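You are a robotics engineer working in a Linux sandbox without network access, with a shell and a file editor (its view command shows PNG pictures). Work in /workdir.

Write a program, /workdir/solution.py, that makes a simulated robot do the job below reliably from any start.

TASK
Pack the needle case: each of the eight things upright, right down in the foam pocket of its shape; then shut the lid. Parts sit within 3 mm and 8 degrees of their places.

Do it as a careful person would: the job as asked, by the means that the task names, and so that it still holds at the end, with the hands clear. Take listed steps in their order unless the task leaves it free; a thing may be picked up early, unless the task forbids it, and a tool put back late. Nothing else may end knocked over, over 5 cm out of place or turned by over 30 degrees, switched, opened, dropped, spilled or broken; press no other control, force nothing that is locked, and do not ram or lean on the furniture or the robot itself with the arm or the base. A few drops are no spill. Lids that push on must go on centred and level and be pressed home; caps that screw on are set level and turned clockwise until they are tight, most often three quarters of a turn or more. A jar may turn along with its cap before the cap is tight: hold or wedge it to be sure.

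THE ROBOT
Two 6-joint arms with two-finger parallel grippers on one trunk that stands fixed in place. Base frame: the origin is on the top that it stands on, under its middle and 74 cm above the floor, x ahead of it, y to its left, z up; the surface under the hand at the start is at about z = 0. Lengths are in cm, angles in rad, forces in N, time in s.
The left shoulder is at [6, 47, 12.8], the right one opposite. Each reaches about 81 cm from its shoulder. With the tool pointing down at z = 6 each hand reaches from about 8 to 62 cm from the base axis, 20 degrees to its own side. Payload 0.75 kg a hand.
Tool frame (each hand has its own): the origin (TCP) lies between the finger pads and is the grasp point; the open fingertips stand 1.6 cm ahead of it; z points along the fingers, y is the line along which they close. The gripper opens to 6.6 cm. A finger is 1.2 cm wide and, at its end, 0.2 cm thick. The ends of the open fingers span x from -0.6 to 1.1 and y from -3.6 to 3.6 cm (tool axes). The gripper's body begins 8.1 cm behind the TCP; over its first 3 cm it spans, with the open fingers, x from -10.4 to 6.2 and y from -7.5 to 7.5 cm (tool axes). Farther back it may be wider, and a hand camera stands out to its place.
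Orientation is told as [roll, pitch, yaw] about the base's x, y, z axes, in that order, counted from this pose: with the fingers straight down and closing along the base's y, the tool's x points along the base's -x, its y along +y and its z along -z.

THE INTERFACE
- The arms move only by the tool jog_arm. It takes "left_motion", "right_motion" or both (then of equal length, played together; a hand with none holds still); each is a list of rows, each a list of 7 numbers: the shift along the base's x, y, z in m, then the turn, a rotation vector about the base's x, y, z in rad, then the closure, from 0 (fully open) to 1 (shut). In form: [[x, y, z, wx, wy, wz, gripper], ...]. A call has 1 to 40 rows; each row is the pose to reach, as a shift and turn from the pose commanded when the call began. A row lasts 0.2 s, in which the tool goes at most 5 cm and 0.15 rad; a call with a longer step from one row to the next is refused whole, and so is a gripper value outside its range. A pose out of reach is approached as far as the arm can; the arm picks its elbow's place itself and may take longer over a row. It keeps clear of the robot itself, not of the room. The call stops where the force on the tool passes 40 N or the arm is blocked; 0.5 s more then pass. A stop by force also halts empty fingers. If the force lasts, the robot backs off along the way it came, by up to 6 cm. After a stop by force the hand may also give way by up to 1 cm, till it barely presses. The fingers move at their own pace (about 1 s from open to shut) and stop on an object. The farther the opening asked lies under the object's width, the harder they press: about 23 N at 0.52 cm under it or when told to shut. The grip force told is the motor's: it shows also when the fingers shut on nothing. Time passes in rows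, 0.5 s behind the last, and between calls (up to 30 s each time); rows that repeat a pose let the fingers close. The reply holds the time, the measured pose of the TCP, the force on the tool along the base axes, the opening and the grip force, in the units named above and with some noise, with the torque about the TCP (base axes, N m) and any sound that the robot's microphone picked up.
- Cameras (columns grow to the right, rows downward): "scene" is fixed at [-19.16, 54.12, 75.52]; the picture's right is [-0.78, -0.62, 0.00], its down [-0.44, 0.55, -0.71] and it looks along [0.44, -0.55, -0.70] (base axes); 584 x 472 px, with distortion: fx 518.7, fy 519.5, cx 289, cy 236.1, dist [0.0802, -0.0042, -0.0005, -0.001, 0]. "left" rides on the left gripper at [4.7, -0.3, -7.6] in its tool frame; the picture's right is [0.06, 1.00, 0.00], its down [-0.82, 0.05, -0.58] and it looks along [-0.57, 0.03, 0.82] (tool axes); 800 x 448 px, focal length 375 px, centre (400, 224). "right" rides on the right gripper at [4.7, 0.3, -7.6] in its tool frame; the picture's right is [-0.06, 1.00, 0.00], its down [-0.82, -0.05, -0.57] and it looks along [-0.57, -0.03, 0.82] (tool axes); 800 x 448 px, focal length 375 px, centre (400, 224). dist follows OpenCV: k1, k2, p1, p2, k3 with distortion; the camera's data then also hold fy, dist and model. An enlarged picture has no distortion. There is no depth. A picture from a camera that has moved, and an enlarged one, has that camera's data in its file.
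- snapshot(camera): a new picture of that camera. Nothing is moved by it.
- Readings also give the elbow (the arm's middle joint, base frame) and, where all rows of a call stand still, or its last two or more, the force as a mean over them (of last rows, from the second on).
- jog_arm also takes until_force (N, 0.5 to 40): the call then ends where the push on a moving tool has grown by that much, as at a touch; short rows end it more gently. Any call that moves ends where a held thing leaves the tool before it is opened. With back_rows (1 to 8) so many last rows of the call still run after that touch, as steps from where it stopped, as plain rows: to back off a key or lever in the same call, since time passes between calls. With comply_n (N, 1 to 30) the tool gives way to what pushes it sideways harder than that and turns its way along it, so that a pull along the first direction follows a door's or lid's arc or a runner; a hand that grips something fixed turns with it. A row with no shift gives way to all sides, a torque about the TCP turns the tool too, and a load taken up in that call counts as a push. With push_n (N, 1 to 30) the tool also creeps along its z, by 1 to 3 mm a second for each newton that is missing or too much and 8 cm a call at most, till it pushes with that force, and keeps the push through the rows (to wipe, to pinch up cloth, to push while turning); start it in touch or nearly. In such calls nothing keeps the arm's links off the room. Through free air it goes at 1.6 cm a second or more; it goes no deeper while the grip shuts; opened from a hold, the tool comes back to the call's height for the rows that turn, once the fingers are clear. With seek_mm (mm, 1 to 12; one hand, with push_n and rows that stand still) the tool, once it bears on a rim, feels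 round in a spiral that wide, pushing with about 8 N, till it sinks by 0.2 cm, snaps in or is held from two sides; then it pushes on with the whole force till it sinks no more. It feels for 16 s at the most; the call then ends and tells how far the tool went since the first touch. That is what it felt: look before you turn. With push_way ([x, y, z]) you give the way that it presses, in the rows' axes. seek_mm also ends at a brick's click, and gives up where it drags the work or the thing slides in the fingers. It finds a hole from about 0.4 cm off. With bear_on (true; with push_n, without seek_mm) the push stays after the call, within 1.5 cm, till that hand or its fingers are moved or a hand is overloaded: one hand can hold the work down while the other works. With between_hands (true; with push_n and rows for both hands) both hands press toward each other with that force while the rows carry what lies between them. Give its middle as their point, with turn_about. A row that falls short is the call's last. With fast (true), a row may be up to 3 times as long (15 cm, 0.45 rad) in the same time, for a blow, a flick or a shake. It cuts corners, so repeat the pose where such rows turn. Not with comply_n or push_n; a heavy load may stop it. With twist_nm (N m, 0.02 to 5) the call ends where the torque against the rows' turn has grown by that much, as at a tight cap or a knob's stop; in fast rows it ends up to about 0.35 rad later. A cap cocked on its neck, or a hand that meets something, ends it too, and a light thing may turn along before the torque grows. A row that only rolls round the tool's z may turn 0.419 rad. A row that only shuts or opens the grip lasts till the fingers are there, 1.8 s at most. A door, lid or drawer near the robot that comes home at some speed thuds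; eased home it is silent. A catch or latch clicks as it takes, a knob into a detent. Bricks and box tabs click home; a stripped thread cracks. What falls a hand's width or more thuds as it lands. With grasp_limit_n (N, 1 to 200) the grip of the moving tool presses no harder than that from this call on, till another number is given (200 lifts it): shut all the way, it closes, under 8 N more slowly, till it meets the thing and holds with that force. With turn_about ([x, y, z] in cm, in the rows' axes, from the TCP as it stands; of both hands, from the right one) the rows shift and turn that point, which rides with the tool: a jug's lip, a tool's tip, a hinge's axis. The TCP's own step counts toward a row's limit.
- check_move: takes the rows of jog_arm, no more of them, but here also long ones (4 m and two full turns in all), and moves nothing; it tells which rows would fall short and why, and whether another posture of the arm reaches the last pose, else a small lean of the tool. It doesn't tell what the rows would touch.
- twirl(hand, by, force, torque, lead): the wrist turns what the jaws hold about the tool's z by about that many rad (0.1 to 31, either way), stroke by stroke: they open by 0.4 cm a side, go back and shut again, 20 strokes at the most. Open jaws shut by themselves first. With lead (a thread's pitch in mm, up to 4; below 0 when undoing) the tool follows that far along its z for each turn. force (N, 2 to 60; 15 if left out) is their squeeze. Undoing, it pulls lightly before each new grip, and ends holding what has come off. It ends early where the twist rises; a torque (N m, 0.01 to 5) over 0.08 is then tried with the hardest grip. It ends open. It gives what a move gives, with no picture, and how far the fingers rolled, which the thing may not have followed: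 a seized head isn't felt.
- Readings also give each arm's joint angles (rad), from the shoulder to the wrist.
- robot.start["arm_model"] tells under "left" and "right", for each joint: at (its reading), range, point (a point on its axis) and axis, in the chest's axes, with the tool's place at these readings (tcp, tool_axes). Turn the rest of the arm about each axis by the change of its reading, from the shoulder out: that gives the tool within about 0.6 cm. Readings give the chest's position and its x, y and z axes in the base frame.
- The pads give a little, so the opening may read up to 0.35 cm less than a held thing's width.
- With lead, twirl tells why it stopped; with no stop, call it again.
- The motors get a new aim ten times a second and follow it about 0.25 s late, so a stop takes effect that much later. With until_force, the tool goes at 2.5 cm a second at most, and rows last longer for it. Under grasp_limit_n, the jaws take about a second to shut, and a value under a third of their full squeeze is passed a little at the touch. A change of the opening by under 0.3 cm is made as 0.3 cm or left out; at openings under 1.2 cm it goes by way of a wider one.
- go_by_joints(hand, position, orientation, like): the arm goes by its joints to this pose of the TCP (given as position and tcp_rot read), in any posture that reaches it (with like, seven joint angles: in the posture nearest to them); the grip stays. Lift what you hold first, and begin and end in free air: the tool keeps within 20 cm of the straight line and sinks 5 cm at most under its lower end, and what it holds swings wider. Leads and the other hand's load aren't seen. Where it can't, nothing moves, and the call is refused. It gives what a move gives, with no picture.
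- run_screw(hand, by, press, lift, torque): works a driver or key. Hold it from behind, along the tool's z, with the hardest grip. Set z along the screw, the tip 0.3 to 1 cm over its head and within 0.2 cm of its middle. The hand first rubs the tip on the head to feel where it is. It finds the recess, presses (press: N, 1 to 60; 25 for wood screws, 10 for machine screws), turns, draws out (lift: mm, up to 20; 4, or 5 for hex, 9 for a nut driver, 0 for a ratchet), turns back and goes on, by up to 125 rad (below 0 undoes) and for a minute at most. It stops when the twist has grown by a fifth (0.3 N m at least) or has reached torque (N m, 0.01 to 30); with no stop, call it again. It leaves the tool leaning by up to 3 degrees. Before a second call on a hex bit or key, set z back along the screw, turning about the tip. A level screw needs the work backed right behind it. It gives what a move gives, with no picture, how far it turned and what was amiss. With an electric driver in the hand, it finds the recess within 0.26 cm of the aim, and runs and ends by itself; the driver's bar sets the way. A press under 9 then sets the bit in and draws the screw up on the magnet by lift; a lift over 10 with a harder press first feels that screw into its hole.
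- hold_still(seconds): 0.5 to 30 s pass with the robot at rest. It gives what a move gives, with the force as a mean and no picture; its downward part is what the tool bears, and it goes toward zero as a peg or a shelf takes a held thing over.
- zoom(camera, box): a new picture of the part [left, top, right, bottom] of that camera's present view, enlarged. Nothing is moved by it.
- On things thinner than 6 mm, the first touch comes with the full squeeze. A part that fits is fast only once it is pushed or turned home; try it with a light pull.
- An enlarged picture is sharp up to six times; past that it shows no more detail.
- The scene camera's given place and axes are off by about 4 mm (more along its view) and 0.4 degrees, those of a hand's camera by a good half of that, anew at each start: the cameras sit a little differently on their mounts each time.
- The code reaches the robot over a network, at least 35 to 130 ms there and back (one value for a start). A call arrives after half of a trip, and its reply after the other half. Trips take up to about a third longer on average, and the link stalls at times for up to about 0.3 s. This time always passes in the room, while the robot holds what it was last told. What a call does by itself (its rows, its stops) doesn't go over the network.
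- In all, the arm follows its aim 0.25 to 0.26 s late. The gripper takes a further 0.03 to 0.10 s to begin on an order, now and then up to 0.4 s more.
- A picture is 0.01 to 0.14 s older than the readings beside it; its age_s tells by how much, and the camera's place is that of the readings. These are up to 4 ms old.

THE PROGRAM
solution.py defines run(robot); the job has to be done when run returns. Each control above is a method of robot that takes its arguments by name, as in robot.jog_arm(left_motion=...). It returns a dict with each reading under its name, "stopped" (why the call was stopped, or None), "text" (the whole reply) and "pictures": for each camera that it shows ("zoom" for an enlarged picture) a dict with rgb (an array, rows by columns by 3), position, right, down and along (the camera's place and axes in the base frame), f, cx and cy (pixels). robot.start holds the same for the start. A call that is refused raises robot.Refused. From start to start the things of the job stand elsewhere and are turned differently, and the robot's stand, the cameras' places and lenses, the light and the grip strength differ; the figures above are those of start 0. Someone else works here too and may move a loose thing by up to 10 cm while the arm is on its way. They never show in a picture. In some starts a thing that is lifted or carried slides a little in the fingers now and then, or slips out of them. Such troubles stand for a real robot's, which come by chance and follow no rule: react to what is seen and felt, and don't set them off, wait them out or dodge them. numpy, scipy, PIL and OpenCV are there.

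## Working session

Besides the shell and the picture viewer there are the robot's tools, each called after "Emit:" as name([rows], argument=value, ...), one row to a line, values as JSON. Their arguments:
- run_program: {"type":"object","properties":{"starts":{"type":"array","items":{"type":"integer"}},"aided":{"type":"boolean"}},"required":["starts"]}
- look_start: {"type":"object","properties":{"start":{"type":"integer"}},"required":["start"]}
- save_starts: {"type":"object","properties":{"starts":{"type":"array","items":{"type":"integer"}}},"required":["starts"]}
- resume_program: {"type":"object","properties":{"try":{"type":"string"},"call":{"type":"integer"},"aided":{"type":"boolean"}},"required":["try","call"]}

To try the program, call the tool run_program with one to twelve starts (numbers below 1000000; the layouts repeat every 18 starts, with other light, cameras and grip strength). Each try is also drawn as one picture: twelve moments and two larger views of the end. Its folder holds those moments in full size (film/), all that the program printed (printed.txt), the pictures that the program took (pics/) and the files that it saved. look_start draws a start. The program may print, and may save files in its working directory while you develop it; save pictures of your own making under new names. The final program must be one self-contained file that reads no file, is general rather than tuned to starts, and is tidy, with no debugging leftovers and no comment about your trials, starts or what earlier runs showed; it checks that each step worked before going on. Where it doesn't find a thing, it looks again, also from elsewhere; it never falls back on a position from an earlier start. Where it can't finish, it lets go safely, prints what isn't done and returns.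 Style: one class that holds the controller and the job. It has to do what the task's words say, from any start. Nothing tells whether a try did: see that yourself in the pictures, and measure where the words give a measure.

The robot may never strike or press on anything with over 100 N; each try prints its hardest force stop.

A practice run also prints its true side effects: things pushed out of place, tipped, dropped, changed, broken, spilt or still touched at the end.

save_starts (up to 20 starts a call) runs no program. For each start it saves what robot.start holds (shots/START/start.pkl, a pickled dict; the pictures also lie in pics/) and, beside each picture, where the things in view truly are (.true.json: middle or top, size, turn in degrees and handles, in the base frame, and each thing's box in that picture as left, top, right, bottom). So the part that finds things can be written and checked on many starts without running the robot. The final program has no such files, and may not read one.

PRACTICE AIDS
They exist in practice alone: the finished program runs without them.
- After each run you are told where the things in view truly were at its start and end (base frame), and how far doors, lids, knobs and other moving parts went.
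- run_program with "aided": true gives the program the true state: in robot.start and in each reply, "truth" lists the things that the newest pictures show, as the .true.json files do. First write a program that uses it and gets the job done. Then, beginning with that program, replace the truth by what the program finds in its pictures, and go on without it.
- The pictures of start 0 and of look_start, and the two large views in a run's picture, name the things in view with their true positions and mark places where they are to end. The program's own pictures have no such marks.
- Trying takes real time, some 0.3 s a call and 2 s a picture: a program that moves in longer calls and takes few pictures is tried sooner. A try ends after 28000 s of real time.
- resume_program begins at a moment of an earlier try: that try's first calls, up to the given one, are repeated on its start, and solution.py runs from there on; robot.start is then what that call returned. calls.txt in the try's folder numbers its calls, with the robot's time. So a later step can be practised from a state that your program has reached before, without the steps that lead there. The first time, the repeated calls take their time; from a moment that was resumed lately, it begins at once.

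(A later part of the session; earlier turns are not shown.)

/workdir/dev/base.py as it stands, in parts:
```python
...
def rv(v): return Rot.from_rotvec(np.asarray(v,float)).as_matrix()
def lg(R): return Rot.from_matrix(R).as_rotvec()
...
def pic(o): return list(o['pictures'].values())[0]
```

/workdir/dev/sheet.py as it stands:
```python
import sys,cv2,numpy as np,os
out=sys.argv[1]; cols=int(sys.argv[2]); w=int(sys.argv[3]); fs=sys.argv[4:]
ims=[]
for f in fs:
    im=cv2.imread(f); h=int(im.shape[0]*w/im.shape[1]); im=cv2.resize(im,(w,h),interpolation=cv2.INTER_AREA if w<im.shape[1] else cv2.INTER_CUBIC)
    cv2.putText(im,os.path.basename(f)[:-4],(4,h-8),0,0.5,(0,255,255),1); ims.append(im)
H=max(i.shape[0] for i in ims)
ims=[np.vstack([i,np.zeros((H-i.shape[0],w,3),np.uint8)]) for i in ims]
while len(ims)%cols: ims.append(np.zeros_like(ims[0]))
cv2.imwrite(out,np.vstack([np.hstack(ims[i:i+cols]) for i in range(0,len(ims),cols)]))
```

Emit:
run_program(starts=[4,6,12,14,16,3], aided=true)

```text
start 4: the program ran to its end; ended at 5 s after 17 calls; force stops 0; side effects: none; picture: runs/004_start4/film.png
truly, at the start (base frame, cm): needle case middle [22.9, -1.2, 2.3], turned -158.0 degrees; record weight middle [40.1, -42.3, 2.0], turned -163.0 degrees; record centre middle [38.9, 20.9, 1.3], turned -167.0 degrees; record centre middle [28.0, -45.1, 1.3], turned -135.0 degrees; stylus cleaner bottle middle [23.8, 37.8, 2.8], turned -161.0 degrees; record brush middle [49.3, -9.8, 1.7], turned 84.0 degrees; stylus box middle [44.7, 32.5, 1.7], turned -119.0 degrees; stylus box middle [44.8, -26.4, 1.7], turned -36.0 degrees; music drive middle [50.7, 23.2, 2.2], turned 139.0 degrees; needle case lid middle [28.7, -15.3, 11.6], turned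 to 110.0 degrees (shut 0.0, open 110.0)
truly, at the end (base frame, cm): needle case middle [22.9, -1.2, 2.3], turned -158.0 degrees; record weight middle [40.1, -42.3, 2.0], turned -163.0 degrees; record centre middle [38.9, 20.9, 1.3], turned -167.0 degrees; record centre middle [28.0, -45.1, 1.3], turned -135.0 degrees; stylus cleaner bottle middle [23.8, 37.8, 2.8], turned -161.0 degrees; record brush middle [49.3, -9.8, 1.7], turned 84.0 degrees; stylus box middle [44.7, 32.5, 1.7], turned -119.0 degrees; stylus box middle [44.8, -26.4, 1.7], turned -36.0 degrees; music drive middle [50.7, 23.2, 2.2], turned 139.0 degrees; needle case lid middle [28.7, -15.3, 11.6], turned to 110.0 degrees (shut 0.0, open 110.0)
truly, parts that move: needle case lid turns from 0 (shut) to 110 (open) degrees: 110 at the start, 110 to 110 on the way, 110 at the end

start 6: the program ran to its end; ended at 5 s after 17 calls; force stops 0; side effects: none; picture: runs/004_start6/film.png
truly, at the start (base frame, cm): needle case middle [29.1, 0.6, 2.3], turned -159.0 degrees; record weight middle [5.8, -10.9, 2.0], turned -23.0 degrees; record centre middle [12.6, 25.2, 1.3], turned -88.0 degrees; record centre middle [20.7, -28.3, 1.3], turned -116.0 degrees; stylus cleaner bottle middle [28.3, 29.1, 2.8], turned -156.0 degrees; record brush middle [42.7, -24.1, 1.7], turned 132.0 degrees; stylus box middle [21.8, 25.8, 1.7], turned 131.0 degrees; stylus box middle [41.7, -37.6, 1.7], turned -120.0 degrees; music drive middle [34.8, 18.6, 2.2], turned -129.0 degrees; needle case lid middle [34.6, -13.6, 11.6], turned to 110.0 degrees (shut 0.0, open 110.0)
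truly, at the end (base frame, cm): needle case middle [29.1, 0.6, 2.3], turned -159.0 degrees; record weight middle [5.8, -10.9, 2.0], turned -23.0 degrees; record centre middle [12.6, 25.2, 1.3], turned -88.0 degrees; record centre middle [20.7, -28.3, 1.3], turned -116.0 degrees; stylus cleaner bottle middle [28.3, 29.1, 2.8], turned -156.0 degrees; record brush middle [42.7, -24.1, 1.7], turned 132.0 degrees; stylus box middle [21.8, 25.8, 1.7], turned 131.0 degrees; stylus box middle [41.7, -37.6, 1.7], turned -120.0 degrees; music drive middle [34.8, 18.6, 2.2], turned -129.0 degrees; needle case lid middle [34.6, -13.6, 11.6], turned to 110.0 degrees (shut 0.0, open 110.0)
truly, parts that move: needle case lid turns from 0 (shut) to 110 (open) degrees: 110 at the start, 110 to 110 on the way, 110 at the end

start 12: the program ran to its end; ended at 6 s after 9 calls; force stops 0; side effects: none; picture: runs/004_start12/film.png
truly, at the start (base frame, cm): needle case middle [24.3, 0.2, 2.3], turned 1.0 degrees; record weight middle [20.6, -29.6, 2.0], turned -54.0 degrees; record centre middle [44.3, 3.9, 1.3], turned 145.0 degrees; record centre middle [34.0, -26.6, 1.3], turned -153.0 degrees; stylus cleaner bottle middle [52.5, 10.3, 2.8], turned -71.0 degrees; record brush middle [15.4, -16.3, 1.7], turned 166.0 degrees; stylus box middle [17.7, 23.2, 1.7], turned -151.0 degrees; stylus box middle [34.9, -32.9, 1.7], turned 108.0 degrees; music drive middle [28.0, 26.5, 2.2], turned 172.0 degrees; needle case lid middle [24.0, 15.4, 11.6], turned to 110.0 degrees (shut 0.0, open 110.0)
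truly, at the end (base frame, cm): needle case middle [24.3, 0.2, 2.3], turned 1.0 degrees; record weight middle [20.6, -29.6, 2.0], turned -54.0 degrees; record centre middle [44.3, 3.9, 1.3], turned 145.0 degrees; record centre middle [34.0, -26.6, 1.3], turned -153.0 degrees; stylus cleaner bottle middle [52.5, 10.3, 2.8], turned -71.0 degrees; record brush middle [15.4, -16.3, 1.7], turned 166.0 degrees; stylus box middle [17.7, 23.2, 1.7], turned -151.0 degrees; stylus box middle [34.9, -32.9, 1.7], turned 108.0 degrees; music drive middle [28.0, 26.5, 2.2], turned 172.0 degrees
truly, parts that move: needle case lid turns from 0 (shut) to 110 (open) degrees: 110 at the start, 110 to 110 on the way, 110 at the end

start 14: the program ran to its end; ended at 8 s after 17 calls; force stops 0; side effects: none; picture: runs/004_start14/film.png
truly, at the start (base frame, cm): needle case middle [49.9, -2.8, 2.3], turned 5.0 degrees; record weight middle [62.9, -27.4, 2.0], turned -80.0 degrees; record centre middle [49.0, 29.1, 1.3], turned 38.0 degrees; record centre middle [28.6, -31.6, 1.3], turned 20.0 degrees; stylus cleaner bottle middle [31.9, 21.0, 2.8], turned -40.0 degrees; record brush middle [35.2, -28.0, 1.7], turned -77.0 degrees; stylus box middle [46.3, 16.1, 1.7], turned -173.0 degrees; stylus box middle [28.4, -11.9, 1.7], turned -10.0 degrees; music drive middle [23.6, 25.4, 2.2], turned -175.0 degrees; needle case lid middle [48.5, 12.3, 11.6], turned to 110.0 degrees (shut 0.0, open 110.0)
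truly, at the end (base frame, cm): needle case middle [49.9, -2.8, 2.3], turned 5.0 degrees; record weight middle [62.9, -27.4, 2.0], turned -80.0 degrees; record centre middle [49.0, 29.1, 1.3], turned 38.0 degrees; record centre middle [28.6, -31.6, 1.3], turned 20.0 degrees; stylus cleaner bottle middle [31.9, 21.0, 2.8], turned -40.0 degrees; record brush middle [35.2, -28.0, 1.7], turned -77.0 degrees; stylus box middle [46.3, 16.1, 1.7], turned -173.0 degrees; stylus box middle [28.4, -11.9, 1.7], turned -10.0 degrees; music drive middle [23.6, 25.4, 2.2], turned -175.0 degrees
truly, parts that move: needle case lid turns from 0 (shut) to 110 (open) degrees: 110 at the start, 110 to 110 on the way, 110 at the end

start 16: the program ran to its end; ended at 4 s after 9 calls; force stops 0; side effects: none; picture: runs/004_start16/film.png
truly, at the start (base frame, cm): needle case middle [39.1, 5.0, 2.3], turned -167.0 degrees; record weight middle [50.6, -20.3, 2.0], turned 140.0 degrees; record centre middle [36.4, 23.8, 1.3], turned -70.0 degrees; record centre middle [13.5, -22.3, 1.3], turned -77.0 degrees; stylus cleaner bottle middle [21.4, 24.1, 2.8], turned 48.0 degrees; record brush middle [19.7, -11.1, 1.7], turned -108.0 degrees; stylus box middle [20.8, 33.7, 1.7], turned 143.0 degrees; stylus box middle [27.7, -17.8, 1.7], turned -123.0 degrees; music drive middle [21.1, 16.0, 2.2], turned 0.0 degrees; needle case lid middle [42.4, -9.8, 11.6], turned to 110.0 degrees (shut 0.0, open 110.0)
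truly, at the end (base frame, cm): needle case middle [39.1, 5.0, 2.3], turned -167.0 degrees; record weight middle [50.6, -20.3, 2.0], turned 140.0 degrees; record centre middle [36.4, 23.8, 1.3], turned -70.0 degrees; record centre middle [13.5, -22.3, 1.3], turned -77.0 degrees; stylus cleaner bottle middle [21.4, 24.1, 2.8], turned 48.0 degrees; record brush middle [19.7, -11.1, 1.7], turned -108.0 degrees; stylus box middle [20.8, 33.7, 1.7], turned 143.0 degrees; stylus box middle [27.7, -17.8, 1.7], turned -123.0 degrees; music drive middle [21.1, 16.0, 2.2], turned 0.0 degrees; needle case lid middle [42.4, -9.8, 11.6], turned to 110.0 degrees (shut 0.0, open 110.0); parts block middle [26.0, 93.0, 1.0], turned -90.0 degrees
truly, parts that move: needle case lid turns from 0 (shut) to 110 (open) degrees: 110 at the start, 110 to 110 on the way, 110 at the end

start 3: the program ran to its end; ended at 7 s after 17 calls; force stops 0; side effects: none; picture: runs/004_start3/film.png
truly, at the start (base frame, cm): needle case middle [36.2, 4.5, 2.3], turned 119.0 degrees; record weight middle [38.3, -27.3, 2.0], turned 141.0 degrees; record centre middle [11.5, 1.2, 1.3], turned 60.0 degrees; record centre middle [17.1, -14.9, 1.3], turned 142.0 degrees; stylus cleaner bottle middle [26.5, 37.1, 2.8], turned -115.0 degrees; record brush middle [28.6, -24.4, 1.7], turned 53.0 degrees; stylus box middle [47.8, 28.6, 1.7], turned 67.0 degrees; stylus box middle [47.3, -16.9, 1.7], turned 85.0 degrees; music drive middle [12.9, 10.1, 2.2], turned -142.0 degrees; needle case lid middle [22.9, -2.8, 11.6], turned to 110.0 degrees (shut 0.0, open 110.0)
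truly, at the end (base frame, cm): needle case middle [36.2, 4.5, 2.3], turned 119.0 degrees; record weight middle [38.3, -27.3, 2.0], turned 141.0 degrees; record centre middle [11.5, 1.2, 1.3], turned 60.0 degrees; record centre middle [17.1, -14.9, 1.3], turned 142.0 degrees; stylus cleaner bottle middle [26.5, 37.1, 2.8], turned -115.0 degrees; record brush middle [28.6, -24.4, 1.7], turned 53.0 degrees; stylus box middle [47.8, 28.6, 1.7], turned 67.0 degrees; stylus box middle [47.3, -16.9, 1.7], turned 85.0 degrees; music drive middle [12.9, 10.1, 2.2], turned -142.0 degrees
truly, parts that move: needle case lid turns from 0 (shut) to 110 (open) degrees: 110 at the start, 110 to 110 on the way, 110 at the end
```

```bash
cd /workdir; cat > dev/crop.py <<'EOF'
import sys; sys.path.insert(0,'dev')
from base import *
rows=[]
for s in [4,6,14,3]:
    start,log,calls=pickle.load(open(f'runs/004_start{s}/log.pkl','rb'))
    r=[]
    for t,c,o in log:
        if c=='zoom' and t not in('case','lid','hand_left','hand_right'):
            im=pic(o)['rgb'][:,:,::-1]; h,w=im.shape[:2]
            r.append(cv2.resize(im[h//2-130:h//2+130,w//2-130:w//2+130],(230,230)))
    rows.append(np.hstack(r))
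cv2.imwrite('v/a.png',np.vstack(rows))
EOF
python3 dev/crop.py; python3 dev/sheet.py v/b.png 3 584 runs/004_start{12,3,14}/pics/001_zoom.png runs/004_start{6,4,14}/pics/002_zoom.png runs/004_start6/pics/016_zoom.png runs/004_start14/pics/016_zoom.png runs/004_start3/pics/016_zoom.png || ls runs/004_start6/pics
```

```text
(no output)
```

View /workdir/v/a.png

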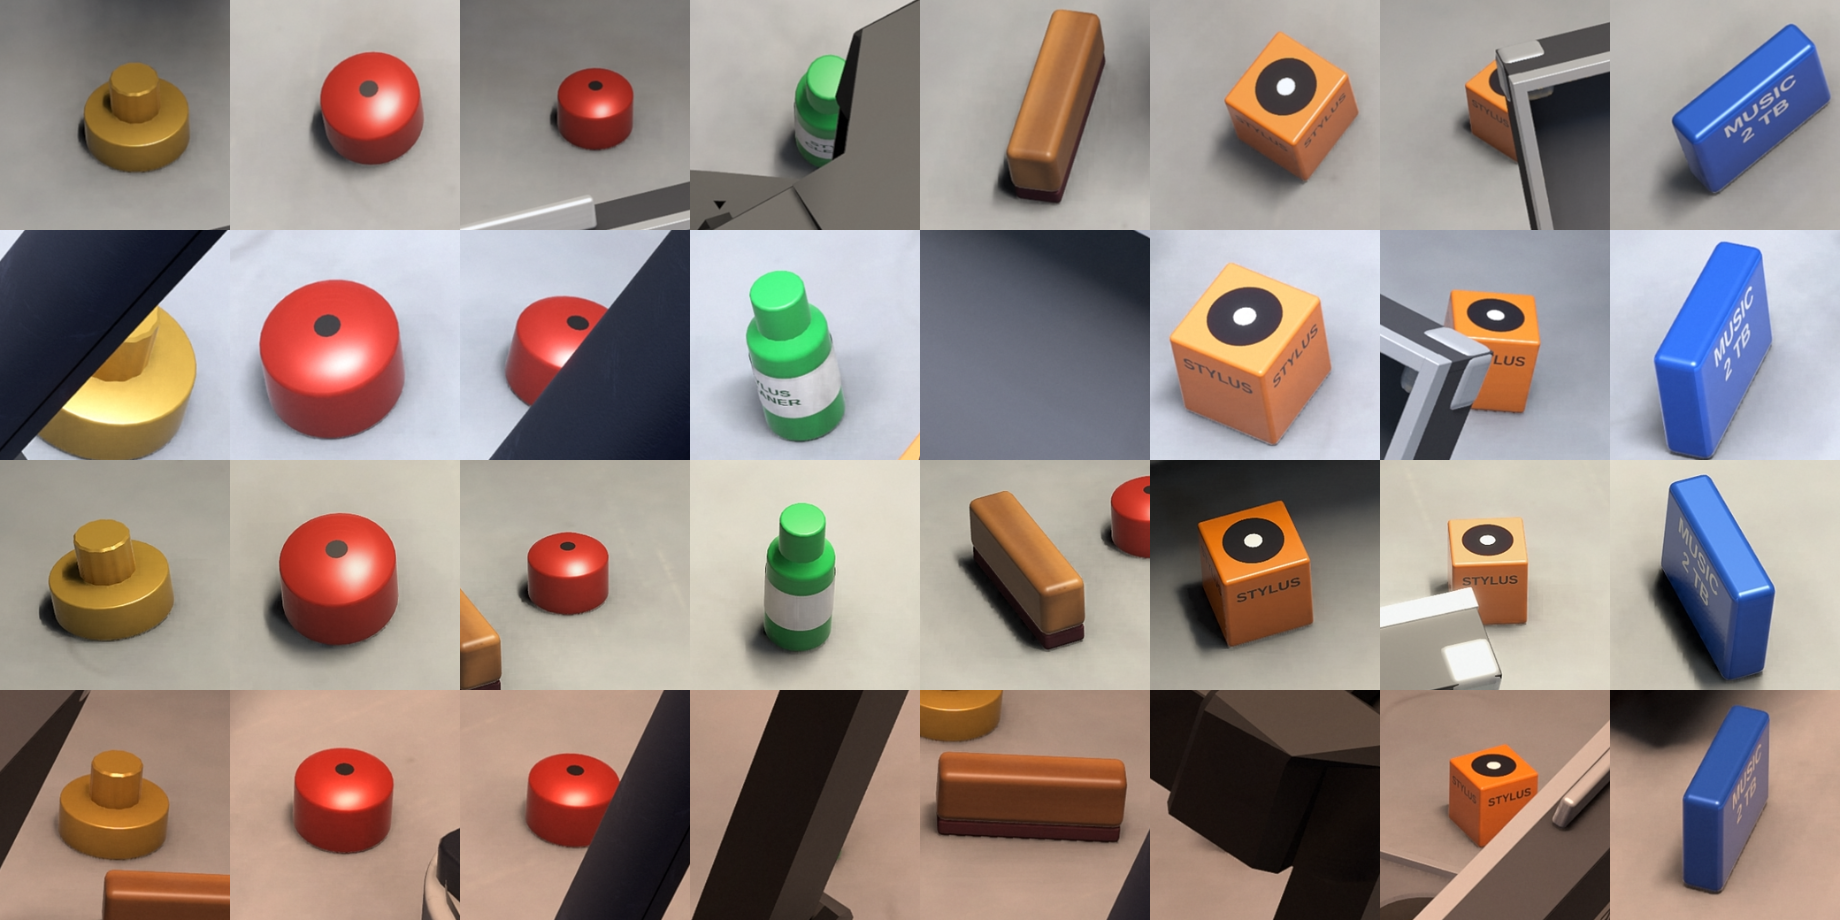

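View /workdir/v/b.png

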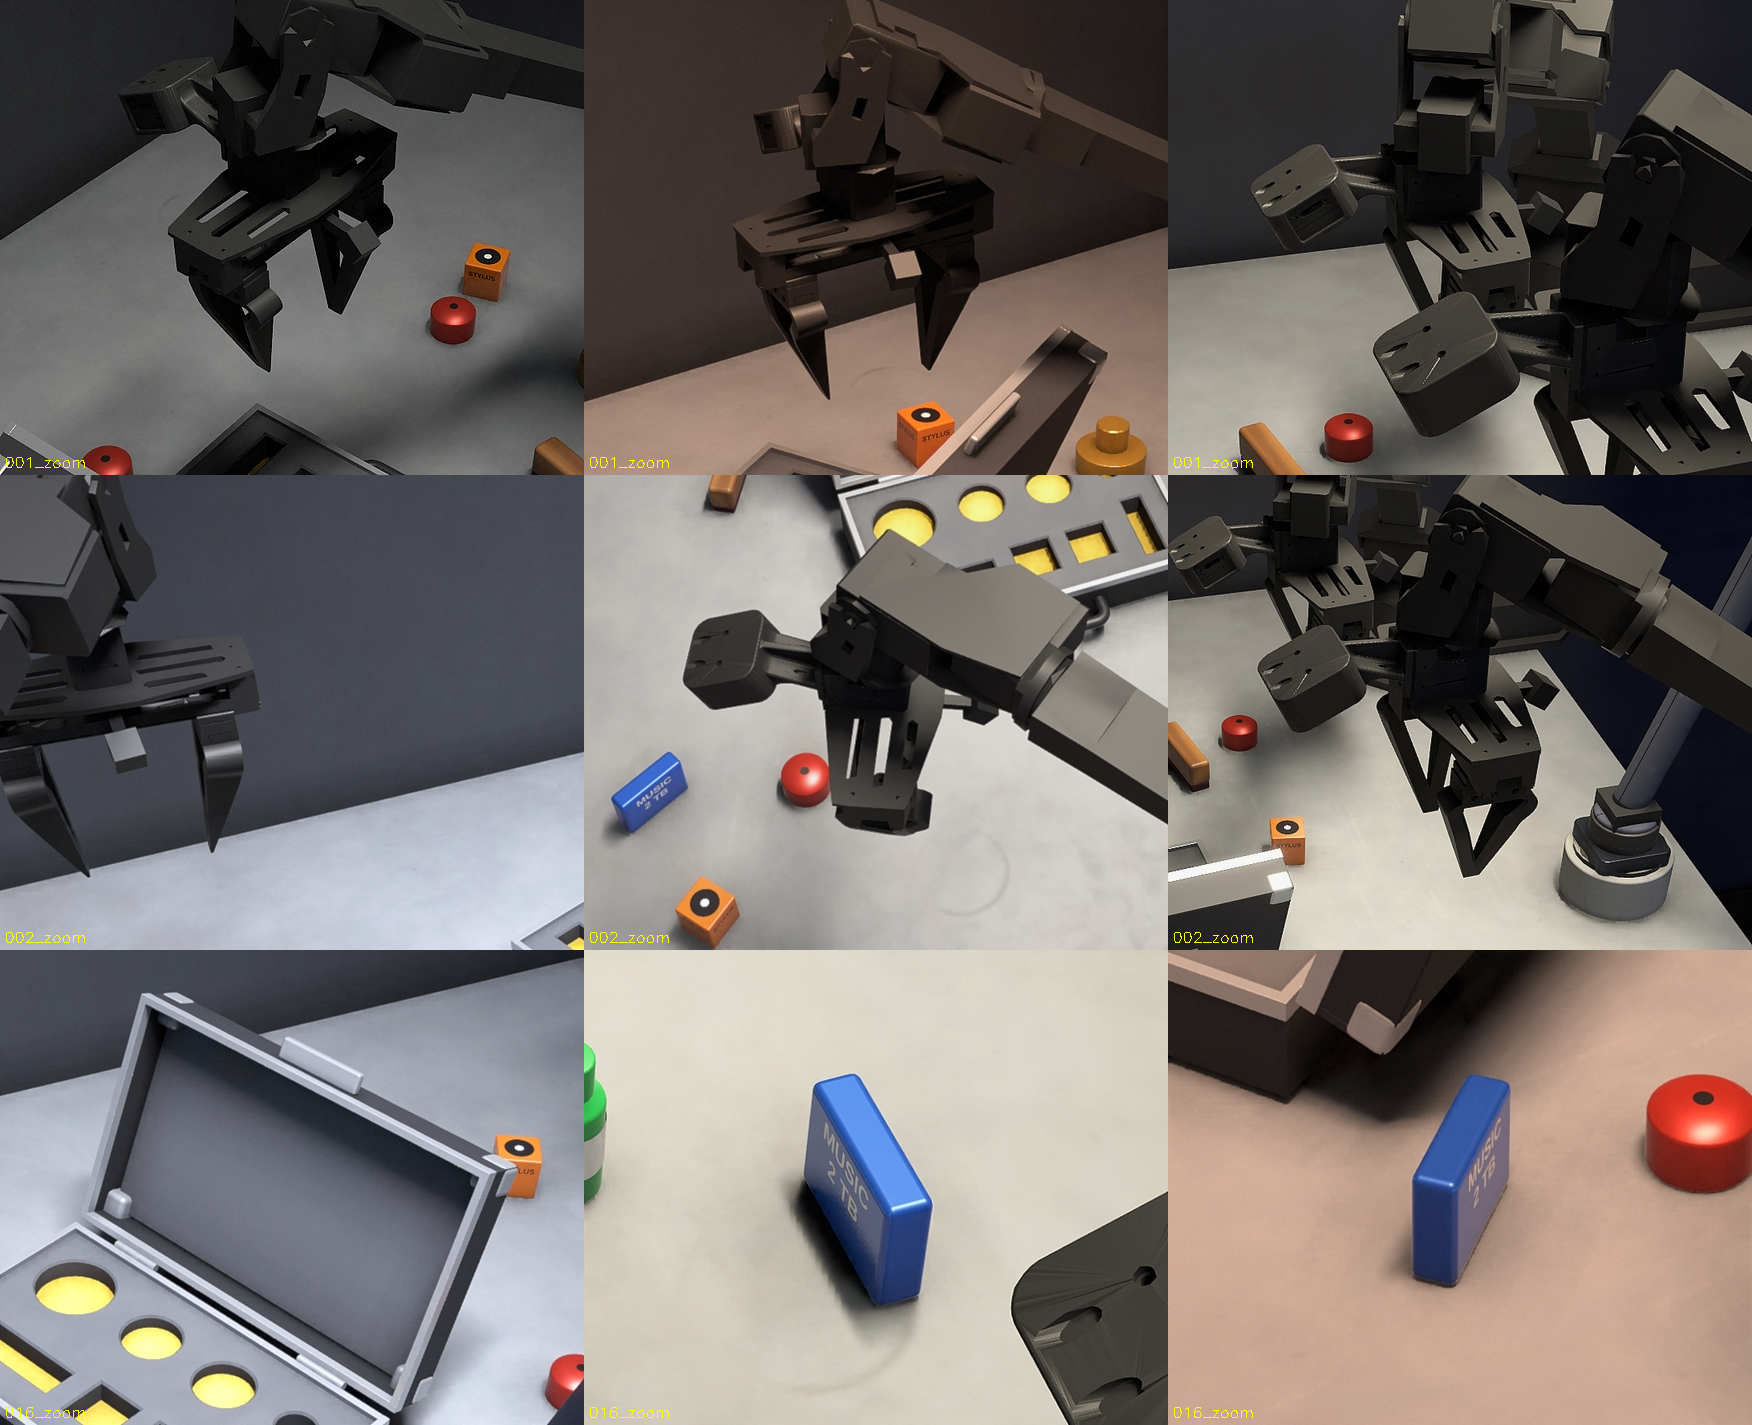

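```bash
cd /workdir; cat > dev/geom.py <<'EOF'
import sys; sys.path.insert(0,'/workdir/dev')
from base import *
from scipy.optimize import least_squares, minimize
G0=dict(zf=4.1,c=0.16,d=0.2,hx=13.55,hy=8.05,rim=0.5,
 w_x=-8.9,w_y=3.5,w_a=2.68,w_z=2.8, c1_x=4.3,c1_y=3.5,c1_a=1.98,c1_z=3.0, c2_x=-1.9,c2_y=3.5,c2_a=1.98,c2_z=3.0, bo_x=9.9,bo_y=3.6,bo_a=1.28,bo_z=0.8,
 b1_x=5.5,b1_y=-3.7,b1_a=1.68,b1_b=1.68,b1_z=2.4, b2_x=0.5,b2_y=-3.7,b2_a=1.68,b2_b=1.68,b2_z=2.4, br_x=-7.3,br_y=-3.8,br_a=4.28,br_b=1.18,br_z=2.4, dr_x=10.4,dr_y=-3.4,dr_a=0.88,dr_b=2.98,dr_z=1.3)
NAMES=['w','c1','c2','bo','b1','b2','br','dr']
def outline(a,b,step=0.35):
    if b is None:
        t=np.linspace(0,2*np.pi,32,endpoint=False); n=np.c_[np.cos(t),np.sin(t)]; return n*a,n
    P=[];N=[]
    for n,k in (((1,0),8),((-1,0),8),((0,1),8),((0,-1),8)):
        s=np.linspace(-.8,.8,k)
        P.append(np.c_[np.full(k,n[0]*a),s*b] if n[0] else np.c_[s*a,np.full(k,n[1]*b)]); N.append(np.tile(n,(k,1)))
    return np.vstack(P),np.vstack(N).astype(float)
def inside(xy,a,b):
    return a-np.linalg.norm(xy,axis=1) if b is None else np.minimum(a-abs(xy[:,0]),b-abs(xy[:,1]))
def model(G):
    P=[];N=[];kind=[];who=[]
    for i,k in enumerate(NAMES):
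        p,n=outline(G[k+'_a'],G.get(k+'_b')); p=p+[G[k+'_x'],G[k+'_y']]
        for j,(o,z) in enumerate(((0,G['zf']-G['d']),(G['c'],G['zf']),(0,G[k+'_z']))):
            P.append(np.c_[p+o*n,np.full(len(p),z)]);N.append(n);kind+= [j]*len(p); who+=[i]*len(p)
    for j,o in ((3,0),(4,-G['rim'])):
        for n in ((1,0),(-1,0),(0,1),(0,-1)):
            s=np.linspace(-.9,.9,30)
            p=np.c_[np.full(30,n[0]*(G['hx']+o)),s*G['hy']] if n[0] else np.c_[s*G['hx'],np.full(30,n[1]*(G['hy']+o))]
            P.append(np.c_[p,np.full(30,4.6)]);N.append(np.tile(n,(30,1)).astype(float));kind+=[j]*30;who+=[-1]*30
    return np.vstack(P),np.c_[np.vstack(N),np.zeros(len(kind))],np.array(kind),np.array(who)
def feats(rgb):
    im=cv2.GaussianBlur(rgb.astype(np.float32),(0,0),0.7)
    return [np.minimum(im[...,0],im[...,1])-im[...,2], im.mean(2)]
def project(p,R,t,P):
    X=(P-t)@R; return np.c_[p['cx']+p['f']*X[:,0]/X[:,2],p['cy']+p['f']*X[:,1]/X[:,2]]
def classify(G,t):
    P,N,kind,who=model(G); v=t-P; vn=(v*N).sum(1)
    feat=np.full(len(P),-1); sign=np.zeros(len(P))
    cham=(-vn*G['d']+v[:,2]*G['c'])/np.linalg.norm(v,axis=1)/np.hypot(G['c'],G['d'])
    for i,k in enumerate(NAMES):
        c=np.array([G[k+'_x'],G[k+'_y']]); a,b=G[k+'_a'],G.get(k+'_b')
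        m=who==i
        fl=inside((P+v*((G[k+'_z']-P[:,2])/v[:,2])[:,None])[:,:2]-c,a,b)
        op=inside((P+v*((G['zf']-P[:,2])/v[:,2])[:,None])[:,:2]-c,a,b)
        occ=m&(((kind==0)&(cham>0))|((kind==1)&(cham<=0)))
        y=occ&(fl>0.15); feat[y]=0; sign[y]=-1
        y=occ&(fl<-0.15); feat[y]=1; sign[y]=1
        y=m&(kind==2)&(op>0.2); feat[y]=0; sign[y]=-1
        y=m&(kind==1)&(vn<0)&(cham>.5); feat[y]=2; sign[y]=1
    y=(kind==3)&(N[:,1]<0.5); feat[y]=1; sign[y]=-1
    y=(kind==4); feat[y]=1; sign[y]=1
    v=t-P; s=(np.array([0,8.3,4.6])-P)@np.array([0,0.94,-0.342])/(v@np.array([0,0.94,-0.342])); H=P+v*s[:,None]
    feat[(s>0)&(s<1)&(abs(H[:,0])<14.5)&(H[:,2]<21)&(H[:,2]>4)]=-1
    return feat,sign
def search(p,F,R,t,G,rad,mask=None):
    P,N,kind,who=model(G); feat,sign=classify(G,t)
    uv=project(p,R,t,P); T=np.cross([0,0,1],N); tu=project(p,R,t,P+.01*T)-uv; tu/=np.linalg.norm(tu,axis=1)[:,None]
    n=np.c_[-tu[:,1],tu[:,0]]; n*=np.sign(((project(p,R,t,P+.01*N)-uv)*n).sum(1))[:,None]
    h,w=F[0].shape; ok=(feat>=0)&(uv[:,0]>4)&(uv[:,1]>4)&(uv[:,0]<w-4)&(uv[:,1]<h-4)
    if mask is not None: ok&=~mask[np.clip(uv[:,1].astype(int),0,h-1),np.clip(uv[:,0].astype(int),0,w-1)]
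    s=np.arange(-rad-1,rad+1.01,0.5); off=np.zeros(len(P)); st=np.zeros(len(P))
    for f in (0,1,2):
        m=np.where(ok&(feat==f))[0]
        if not len(m): continue
        pr=0
        for a in (-1.5,0,1.5):
            q=(uv[m,None]+s[None,:,None]*n[m,None]+a*tu[m,None]-.5).astype(np.float32)
            pr=pr+cv2.remap(F[min(f,1)],q[...,0],q[...,1],cv2.INTER_LINEAR,borderMode=cv2.BORDER_REPLICATE)/3
        g=(pr[:,2:]-pr[:,:-2])*sign[m,None]; ss=s[1:-1]
        sc=g*np.exp(-.5*(ss/(rad*(.7 if f<2 else .3)))**2); j=np.argmax(sc[:,1:-1],1)+1; r=np.arange(len(m))
        a,b,c=g[r,j-1],g[r,j],g[r,j+1]; good=(b>=a)&(b>=c)&(b>(3 if f<2 else 1.5))
        off[m]=ss[j]+.25*(a-c)/np.minimum(a-2*b+c,-1e-6); st[m]=good*b
    idx=np.where(st>0)[0]
    wt=np.where(kind[idx]==2,0.4,1.0)
    return idx,uv[idx]+off[idx,None]*n[idx],n[idx],wt
def finger_mask():
    m=np.zeros((448,800),np.uint8)
    cv2.fillPoly(m,[np.array([[0,215],[280,138],[295,180],[200,448],[0,448]]),np.array([[800,178],[530,122],[515,165],[640,448],[800,448]])],1)
    return cv2.dilate(m,np.ones((13,13)))>0
def coarse(p,R,t,G,mask=None,span=70):
    im=cv2.GaussianBlur(p['rgb'].astype(np.float32),(0,0),1.5); Y=(np.minimum(im[...,0],im[...,1])-im[...,2])/(im.max(2)+15)
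    Y=(Y>0.35).astype(np.float32)*2-1
    if mask is not None: Y[mask]=0
    best=None
    for roll in np.radians(np.arange(-9,9.1,1.5)):
        R1=R@rv([0,0,roll]); M=np.zeros((Y.shape[0],Y.shape[1]),np.uint8)
        for k in NAMES:
            a,b=G[k+'_a'],G.get(k+'_b'); o=outline(a,b)[0] if b is None else np.array([[a,b],[-a,b],[-a,-b],[a,-b]])
            o=o+[G[k+'_x'],G[k+'_y']]; ms=[]
            for z in (G['zf'],G[k+'_z']):
                m=np.zeros_like(M); cv2.fillPoly(m,[project(p,R1,t,np.c_[o,np.full(len(o),z)]).round().astype(np.int32)],1); ms.append(m)
            M|=ms[0]&ms[1]
        sc=cv2.matchTemplate(cv2.copyMakeBorder(Y,span,span,span,span,cv2.BORDER_CONSTANT,value=0),M.astype(np.float32),cv2.TM_CCORR)
        _,v,_,loc=cv2.minMaxLoc(sc)
        if best is None or v>best[0]: best=(v,R1,np.array(loc)-span)
    v,R1,d=best
    return R1@rv([d[1]/p['f'],-d[0]/p['f'],0]),t
def fitpose(p,R,t,G,mask=None,rads=(12,8,5,3,3),sig=(0.1,2.0)):
    F=feats(p['rgb']); P=model(G)[0]; x=np.zeros(6)
    for rad in rads:
        idx,q,n,w=search(p,F,R@rv(x[:3]),t+x[3:],G,rad,mask)
        f=lambda x: np.r_[((project(p,R@rv(x[:3]),t+x[3:],P[idx])-q)*n).sum(1)*w,x[:3]/sig[0],x[3:]/sig[1]]
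        r=least_squares(f,x,loss='cauchy',f_scale=rad/5); x=r.x
    return R@rv(x[:3]),t+x[3:],np.median(abs(r.fun[:-6])),len(idx)
def draw(p,R,t,G,mask=None,k=2):
    im=cv2.resize(p['rgb'][:,:,::-1],None,fx=k,fy=k,interpolation=cv2.INTER_CUBIC); P=model(G)[0]; feat,_=classify(G,t)
    for (u,v),f in zip(project(p,R,t,P),feat):
        if f>=0 and abs(u)<2000 and abs(v)<2000: cv2.circle(im,(int(u*k),int(v*k)),1,[(255,0,0),(0,0,255),(0,255,0)][f],-1)
    return im
def caseframe(T):
    c=[t for t in T if t['name']=='needle case'][0]; Rc=rv([0,0,np.radians(c['yaw'])])
    return Rc,np.array([*c['centre'][:2],0])+Rc@[0,1.4,0]
def campose(p,Rc,C): return Rc.T@np.c_[p['right'],p['down'],p['along']],Rc.T@(p['position']-C)
if __name__=='__main__':
    V=[];G=dict(G0)
    for run in ['003_start1','004_start4','004_start6','004_start12','004_start16']:
        start,log,calls=pickle.load(open(f'runs/{run}/log.pkl','rb')); Rc,C=caseframe(start['truth'])
        for tag,c,o in log:
            if tag=='case' or c=='right':
                p=pic(o); R,t=campose(p,Rc,C); mask=finger_mask() if c=='right' else None
                R1,t1=coarse(p,R,t,G,mask); R1,t1,e,n=fitpose(p,R1,t1,G,mask,sig=(0.1,2.0 if c=='right' else .3))
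                print(run,c,np.degrees(lg(R1@R.T)),t1-t,round(e,2),n); V.append([p,R1,t1,mask,feats(p['rgb']),t,c])
    keys=[k for k in G if k not in ('hx',)]
    for rad in (5,3,3,2.5):
        S=[search(p,F,R,t,G,rad,m) for p,R,t,m,F,_,_ in V]
        def f(x):
            g=dict(G); g.update(zip(keys,x)); P=model(g)[0]; out=[]
            for i,((p,R,t,m,F,t0,c),(idx,q,n,w)) in enumerate(zip(V,S)):
                y=x[len(keys)+6*i:][:6]; out.append(((project(p,R@rv(y[:3]),t+y[3:],P[idx])-q)*n).sum(1)*w); out.append((t+y[3:]-t0)/(3 if c=='right' else 1))
            return np.concatenate(out)
        r=least_squares(f,np.r_[[G[k] for k in keys],np.zeros(6*len(V))],loss='cauchy',f_scale=.5,x_scale='jac',max_nfev=12)
        G.update(zip(keys,r.x))
        for i,v in enumerate(V): y=r.x[len(keys)+6*i:][:6]; v[1]=v[1]@rv(y[:3]); v[2]=v[2]+y[3:]
        print(np.median(abs(r.fun)))
    print({k:round(float(v),3) for k,v in G.items()})
    pickle.dump(G,open('dev/G.pkl','wb'))
    cv2.imwrite('v/a.png',np.vstack([draw(*V[6][:3],G),np.pad(draw(*V[2][:3],G),((0,0),(0,1600-1168),(0,0)))]))
EOF
time python3 dev/geom.py
```

```text
003_start1 zoom [-0.26  0.55 -0.62] [ 0.17  1.87 -0.77] 0.2 447
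003_start1 zoom [-0.55  1.12 -0.8 ] [ 0.91  2.6  -0.11] 0.25 189
003_start1 zoom [-0.63  1.16 -0.94] [ 0.99  2.85 -0.01] 0.26 260
003_start1 zoom [0.77 0.79 0.  ] [ 0.05 -0.03  0.22] 0.32 159
003_start1 right [-2.07  1.13  1.1 ] [ 1.06  0.66 -0.12] 0.14 174
003_start1 right [-2.77  1.52  0.15] [1.   0.7  0.01] 0.23 179
003_start1 right [-1.57  0.89 -0.27] [ 0.83  0.13 -0.14] 0.3 151
003_start1 right [-0.64  0.79 -0.93] [ 0.62 -0.24 -0.38] 0.27 132
003_start1 right [-1.6   0.97  0.47] [ 0.98  0.35 -0.1 ] 0.2 178
003_start1 right [-1.68  1.58 -0.33] [ 0.84  0.31 -0.5 ] 0.21 163
003_start1 right [-2.61  1.13 -0.09] [ 0.57  0.65 -0.43] 0.22 166
003_start1 right [-1.9   1.17  0.94] [ 0.88  0.63 -0.42] 0.17 144
004_start4 zoom [-0.65  0.15 -0.29] [-1.03  1.22  0.62] 0.28 362
004_start4 zoom [-0.66  1.21 -0.57] [0.64 1.17 1.37] 0.26 229
004_start4 zoom [-1.15 -0.08 -0.48] [-1.81  1.97  1.61] 0.21 191
004_start6 zoom [ 0.44 -0.05 -0.52] [-0.96 -0.01 -1.33] 0.23 300
004_start6 zoom [ 0.53 -0.8  -0.64] [-1.79 -0.47 -0.48] 0.22 189
004_start6 zoom [ 0.44  1.18 -0.73] [ 0.94 -0.9  -1.77] 0.36 132
004_start12 zoom [-0.24  0.06 -0.21] [-0.02  0.52 -0.84] 0.21 383
004_start12 zoom [-0.42 -0.03 -0.4 ] [ 0.13  0.8  -1.25] 0.35 214
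004_start12 zoom [-0.43  0.64 -0.27] [ 0.59  1.14 -0.29] 0.26 231
004_start16 zoom [ 0.43 -0.27  0.33] [-0.76 -0.84  0.29] 0.35 361
004_start16 zoom [-0.3  -0.62  0.39] [-1.2  -0.15 -1.22] 0.37 219
004_start16 zoom [-0.15  0.09  0.4 ] [-0.23  0.4   0.17] 0.27 174
0.38189253317763305
0.14434690875668402
0.08216778179451381
0.07143753486712581
{'zf': 4.233, 'c': 0.153, 'd': 0.161, 'hx': 13.55, 'hy': 8.047, 'rim': 0.483, 'w_x': -9.012, 'w_y': 3.505, 'w_a': 2.683, 'w_z': 2.863, 'c1_x': 4.202, 'c1_y': 3.508, 'c1_a': 1.983, 'c1_z': 3.265, 'c2_x': -2.005, 'c2_y': 3.507, 'c2_a': 1.983, 'c2_z': 3.261, 'bo_x': 9.808, 'bo_y': 3.808, 'bo_a': 1.279, 'bo_z': 46329.736, 'b1_x': 5.402, 'b1_y': -3.499, 'b1_a': 1.687, 'b1_b': 1.687, 'b1_z': 2.671, 'b2_x': 0.397, 'b2_y': -3.608, 'b2_a': 1.687, 'b2_b': 1.578, 'b2_z': 2.667, 'br_x': -7.411, 'br_y': -3.702, 'br_a': 4.29, 'br_b': 1.186, 'br_z': 2.677, 'dr_x': 10.308, 'dr_y': -3.199, 'dr_a': 0.886, 'dr_b': 2.986, 'dr_z': 1.276}
real	0m15.483s
user	0m19.835s
sys	0m0.609s
```

View /workdir/v/a.png

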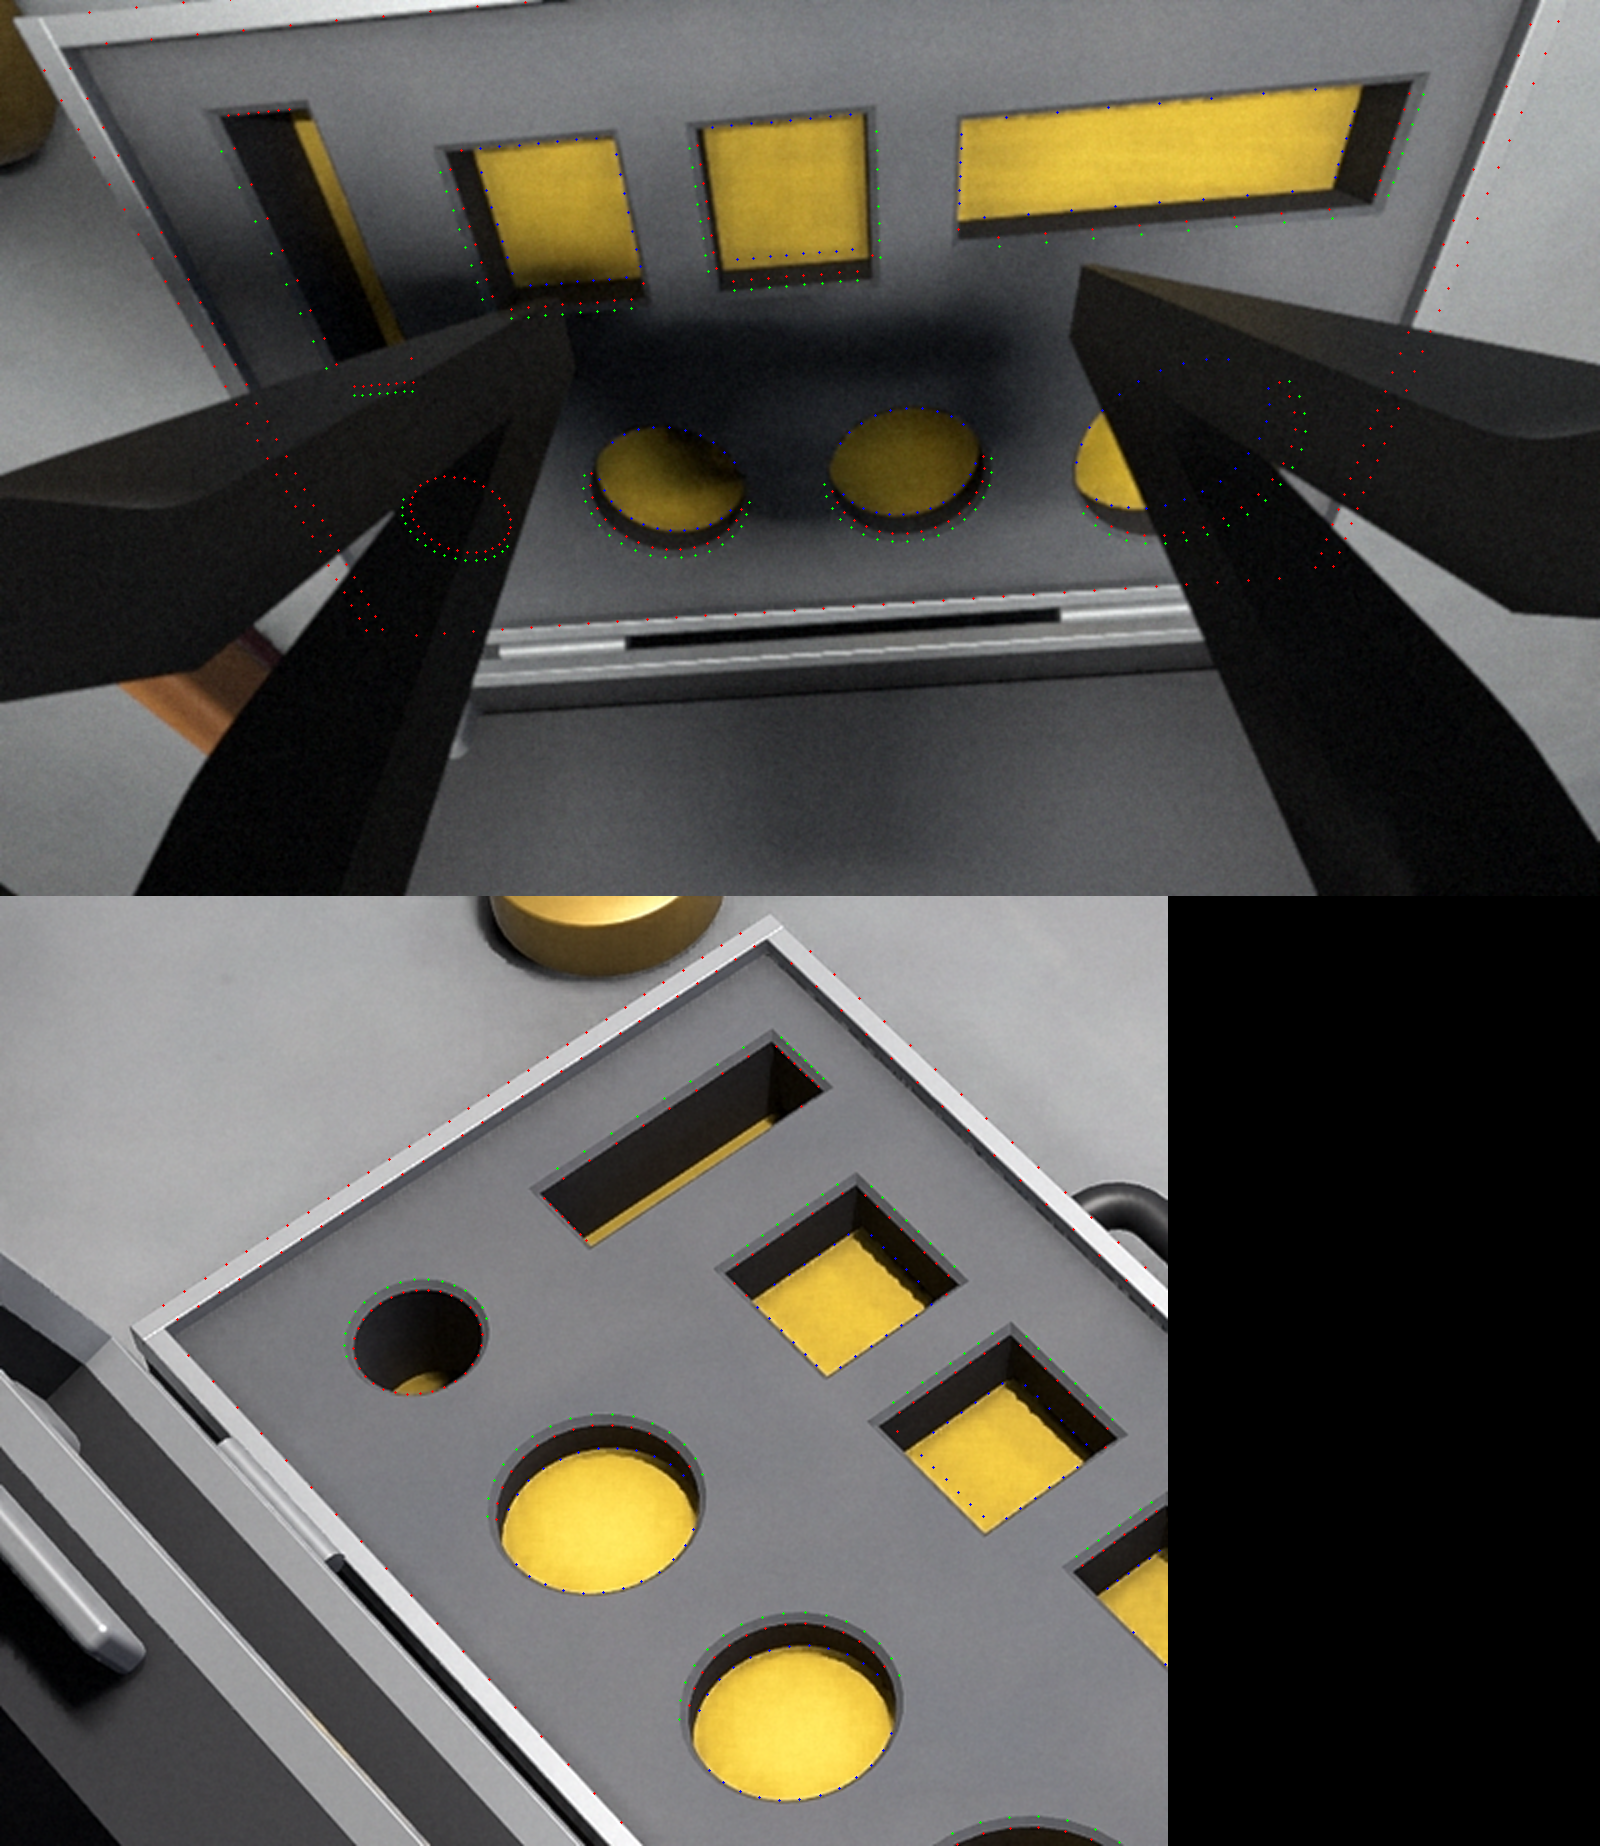

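```bash
cd /workdir; python3 - <<'EOF'
import re
s=open('dev/geom.py').read()
i=s.index('G0=dict('); j=s.index('NAMES=')
s=s[:i]+"""G0=dict(zf=4.2,c=0.15,d=0.15,hx=13.5,hx2=13.4,hy=8.04,hy2=8.04,rim=0.48,zr=4.6,
 w_x=-9.0,w_y=3.5,w_a=2.68,w_z=2.83, c1_x=4.2,c1_y=3.5,c1_a=1.98,c1_z=3.23, c2_x=-2.0,c2_y=3.5,c2_a=1.98,c2_z=3.23, bo_x=9.8,bo_y=3.8,bo_a=1.28,bo_z=0.7,
 b1_x=5.4,b1_y=-3.5,b1_a=1.68,b1_b=1.68,b1_z=2.63, b2_x=0.4,b2_y=-3.5,b2_a=1.68,b2_b=1.68,b2_z=2.63, br_x=-7.4,br_y=-3.7,br_a=4.28,br_b=1.18,br_z=2.63, dr_x=10.3,dr_y=-3.2,dr_a=0.88,dr_b=2.98,dr_z=1.6)
"""+s[j:]
s=s.replace("n[0]*(G['hx']+o)","n[0]*(G['hx' if n[0]>0 else 'hx2']+o)").replace("n[1]*(G['hy']+o)","n[1]*(G['hy' if n[1]>0 else 'hy2']+o)").replace("np.full(30,4.6)","np.full(30,G['zr'])")
s=s.replace("k not in ('hx',)","k not in ('w_x','dr_x','w_y','zf')").replace("for rad in (5,3,3,2.5)","for rad in (8,6,5,3,2.5)").replace("print(run,c,np.degrees(lg(R1@R.T)),t1-t,round(e,2),n); ","")
s=s.replace("out.append((t+y[3:]-t0)/(3 if c=='right' else 1))","out.append((t+y[3:]-t0)/(3 if c=='right' else 1))\n            out.append(x[:len(keys)]-[G0[k] for k in keys])")
open('dev/geom.py','w').write(s)
EOF
python3 dev/geom.py
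cat > dev/m2.py <<'EOF'
import sys; sys.path.insert(0,'dev')
from geom import *
G=pickle.load(open('dev/G.pkl','rb'))
def box(c,h,R=np.eye(3)):
    V=np.array([[x,y,z] for x in(-1,1) for y in(-1,1) for z in (-1,1)])*h+c
    return [(R@V[a],R@V[b]) for a in range(8) for b in range(a) if bin(a^b).count('1')==1]
ims=[]
for run in ['004_start6','004_start14','004_start3','004_start12']:
    start,log,calls=pickle.load(open(f'runs/{run}/log.pkl','rb')); Rc,C=caseframe(start['truth'])
    p=[pic(o) for t,c,o in log if t=='case'][0]; R,t=campose(p,Rc,C); R,t=coarse(p,R,t,G); R,t,e,n=fitpose(p,R,t,G,sig=(.1,.3)); print(e,n)
    p=[pic(o) for t,c,o in log if t=='lid'][0]
    im=cv2.resize(p['rgb'][:,:,::-1],None,fx=1.5,fy=1.5,interpolation=cv2.INTER_CUBIC)
    RL=rv([-np.radians(110),0,0]); H=np.array([0,8.3,4.6])
    E=[(a+H,b+H) for a,b in box([0,-8.3,1.5],[13.5,8,1.5],RL)+box([0,-16.8,1.2],[3,.5,.4],RL)]+box([0,0,2.3],[13.5,8,2.3])
    for a,b in E:
        u=project(p,R,t,np.array([a,b]))*1.5; cv2.line(im,tuple(u[0].astype(int)),tuple(u[1].astype(int)),(0,0,255),1)
    ims.append(cv2.resize(im,(876,712)))
cv2.imwrite('v/a.png',np.vstack([np.hstack(ims[:2]),np.hstack(ims[2:])]))
EOF
python3 dev/m2.py
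```

```text
0.12215968359517652
0.11003364751865352
0.1076321653479692
0.09616887912380404
0.0908774911789518
{'zf': 4.2, 'c': 0.151, 'd': 0.163, 'hx': 13.535, 'hx2': 13.514, 'hy': 8.04, 'hy2': 8.073, 'rim': 0.483, 'zr': 4.57, 'w_x': -9.0, 'w_y': 3.5, 'w_a': 2.68, 'w_z': 2.843, 'c1_x': 4.196, 'c1_y': 3.498, 'c1_a': 1.985, 'c1_z': 3.232, 'c2_x': -2.007, 'c2_y': 3.499, 'c2_a': 1.982, 'c2_z': 3.23, 'bo_x': 9.797, 'bo_y': 3.798, 'bo_a': 1.279, 'bo_z': 0.838, 'b1_x': 5.394, 'b1_y': -3.518, 'b1_a': 1.685, 'b1_b': 1.689, 'b1_z': 2.643, 'b2_x': 0.394, 'b2_y': -3.519, 'b2_a': 1.684, 'b2_b': 1.688, 'b2_z': 2.651, 'br_x': -7.397, 'br_y': -3.724, 'br_a': 4.277, 'br_b': 1.189, 'br_z': 2.655, 'dr_x': 10.3, 'dr_y': -3.218, 'dr_a': 0.884, 'dr_b': 2.989, 'dr_z': -110.358}
0.05799662436962956 563
0.011098520027762907 2
0.07372663222598028 465
0.08431872667348567 468
```

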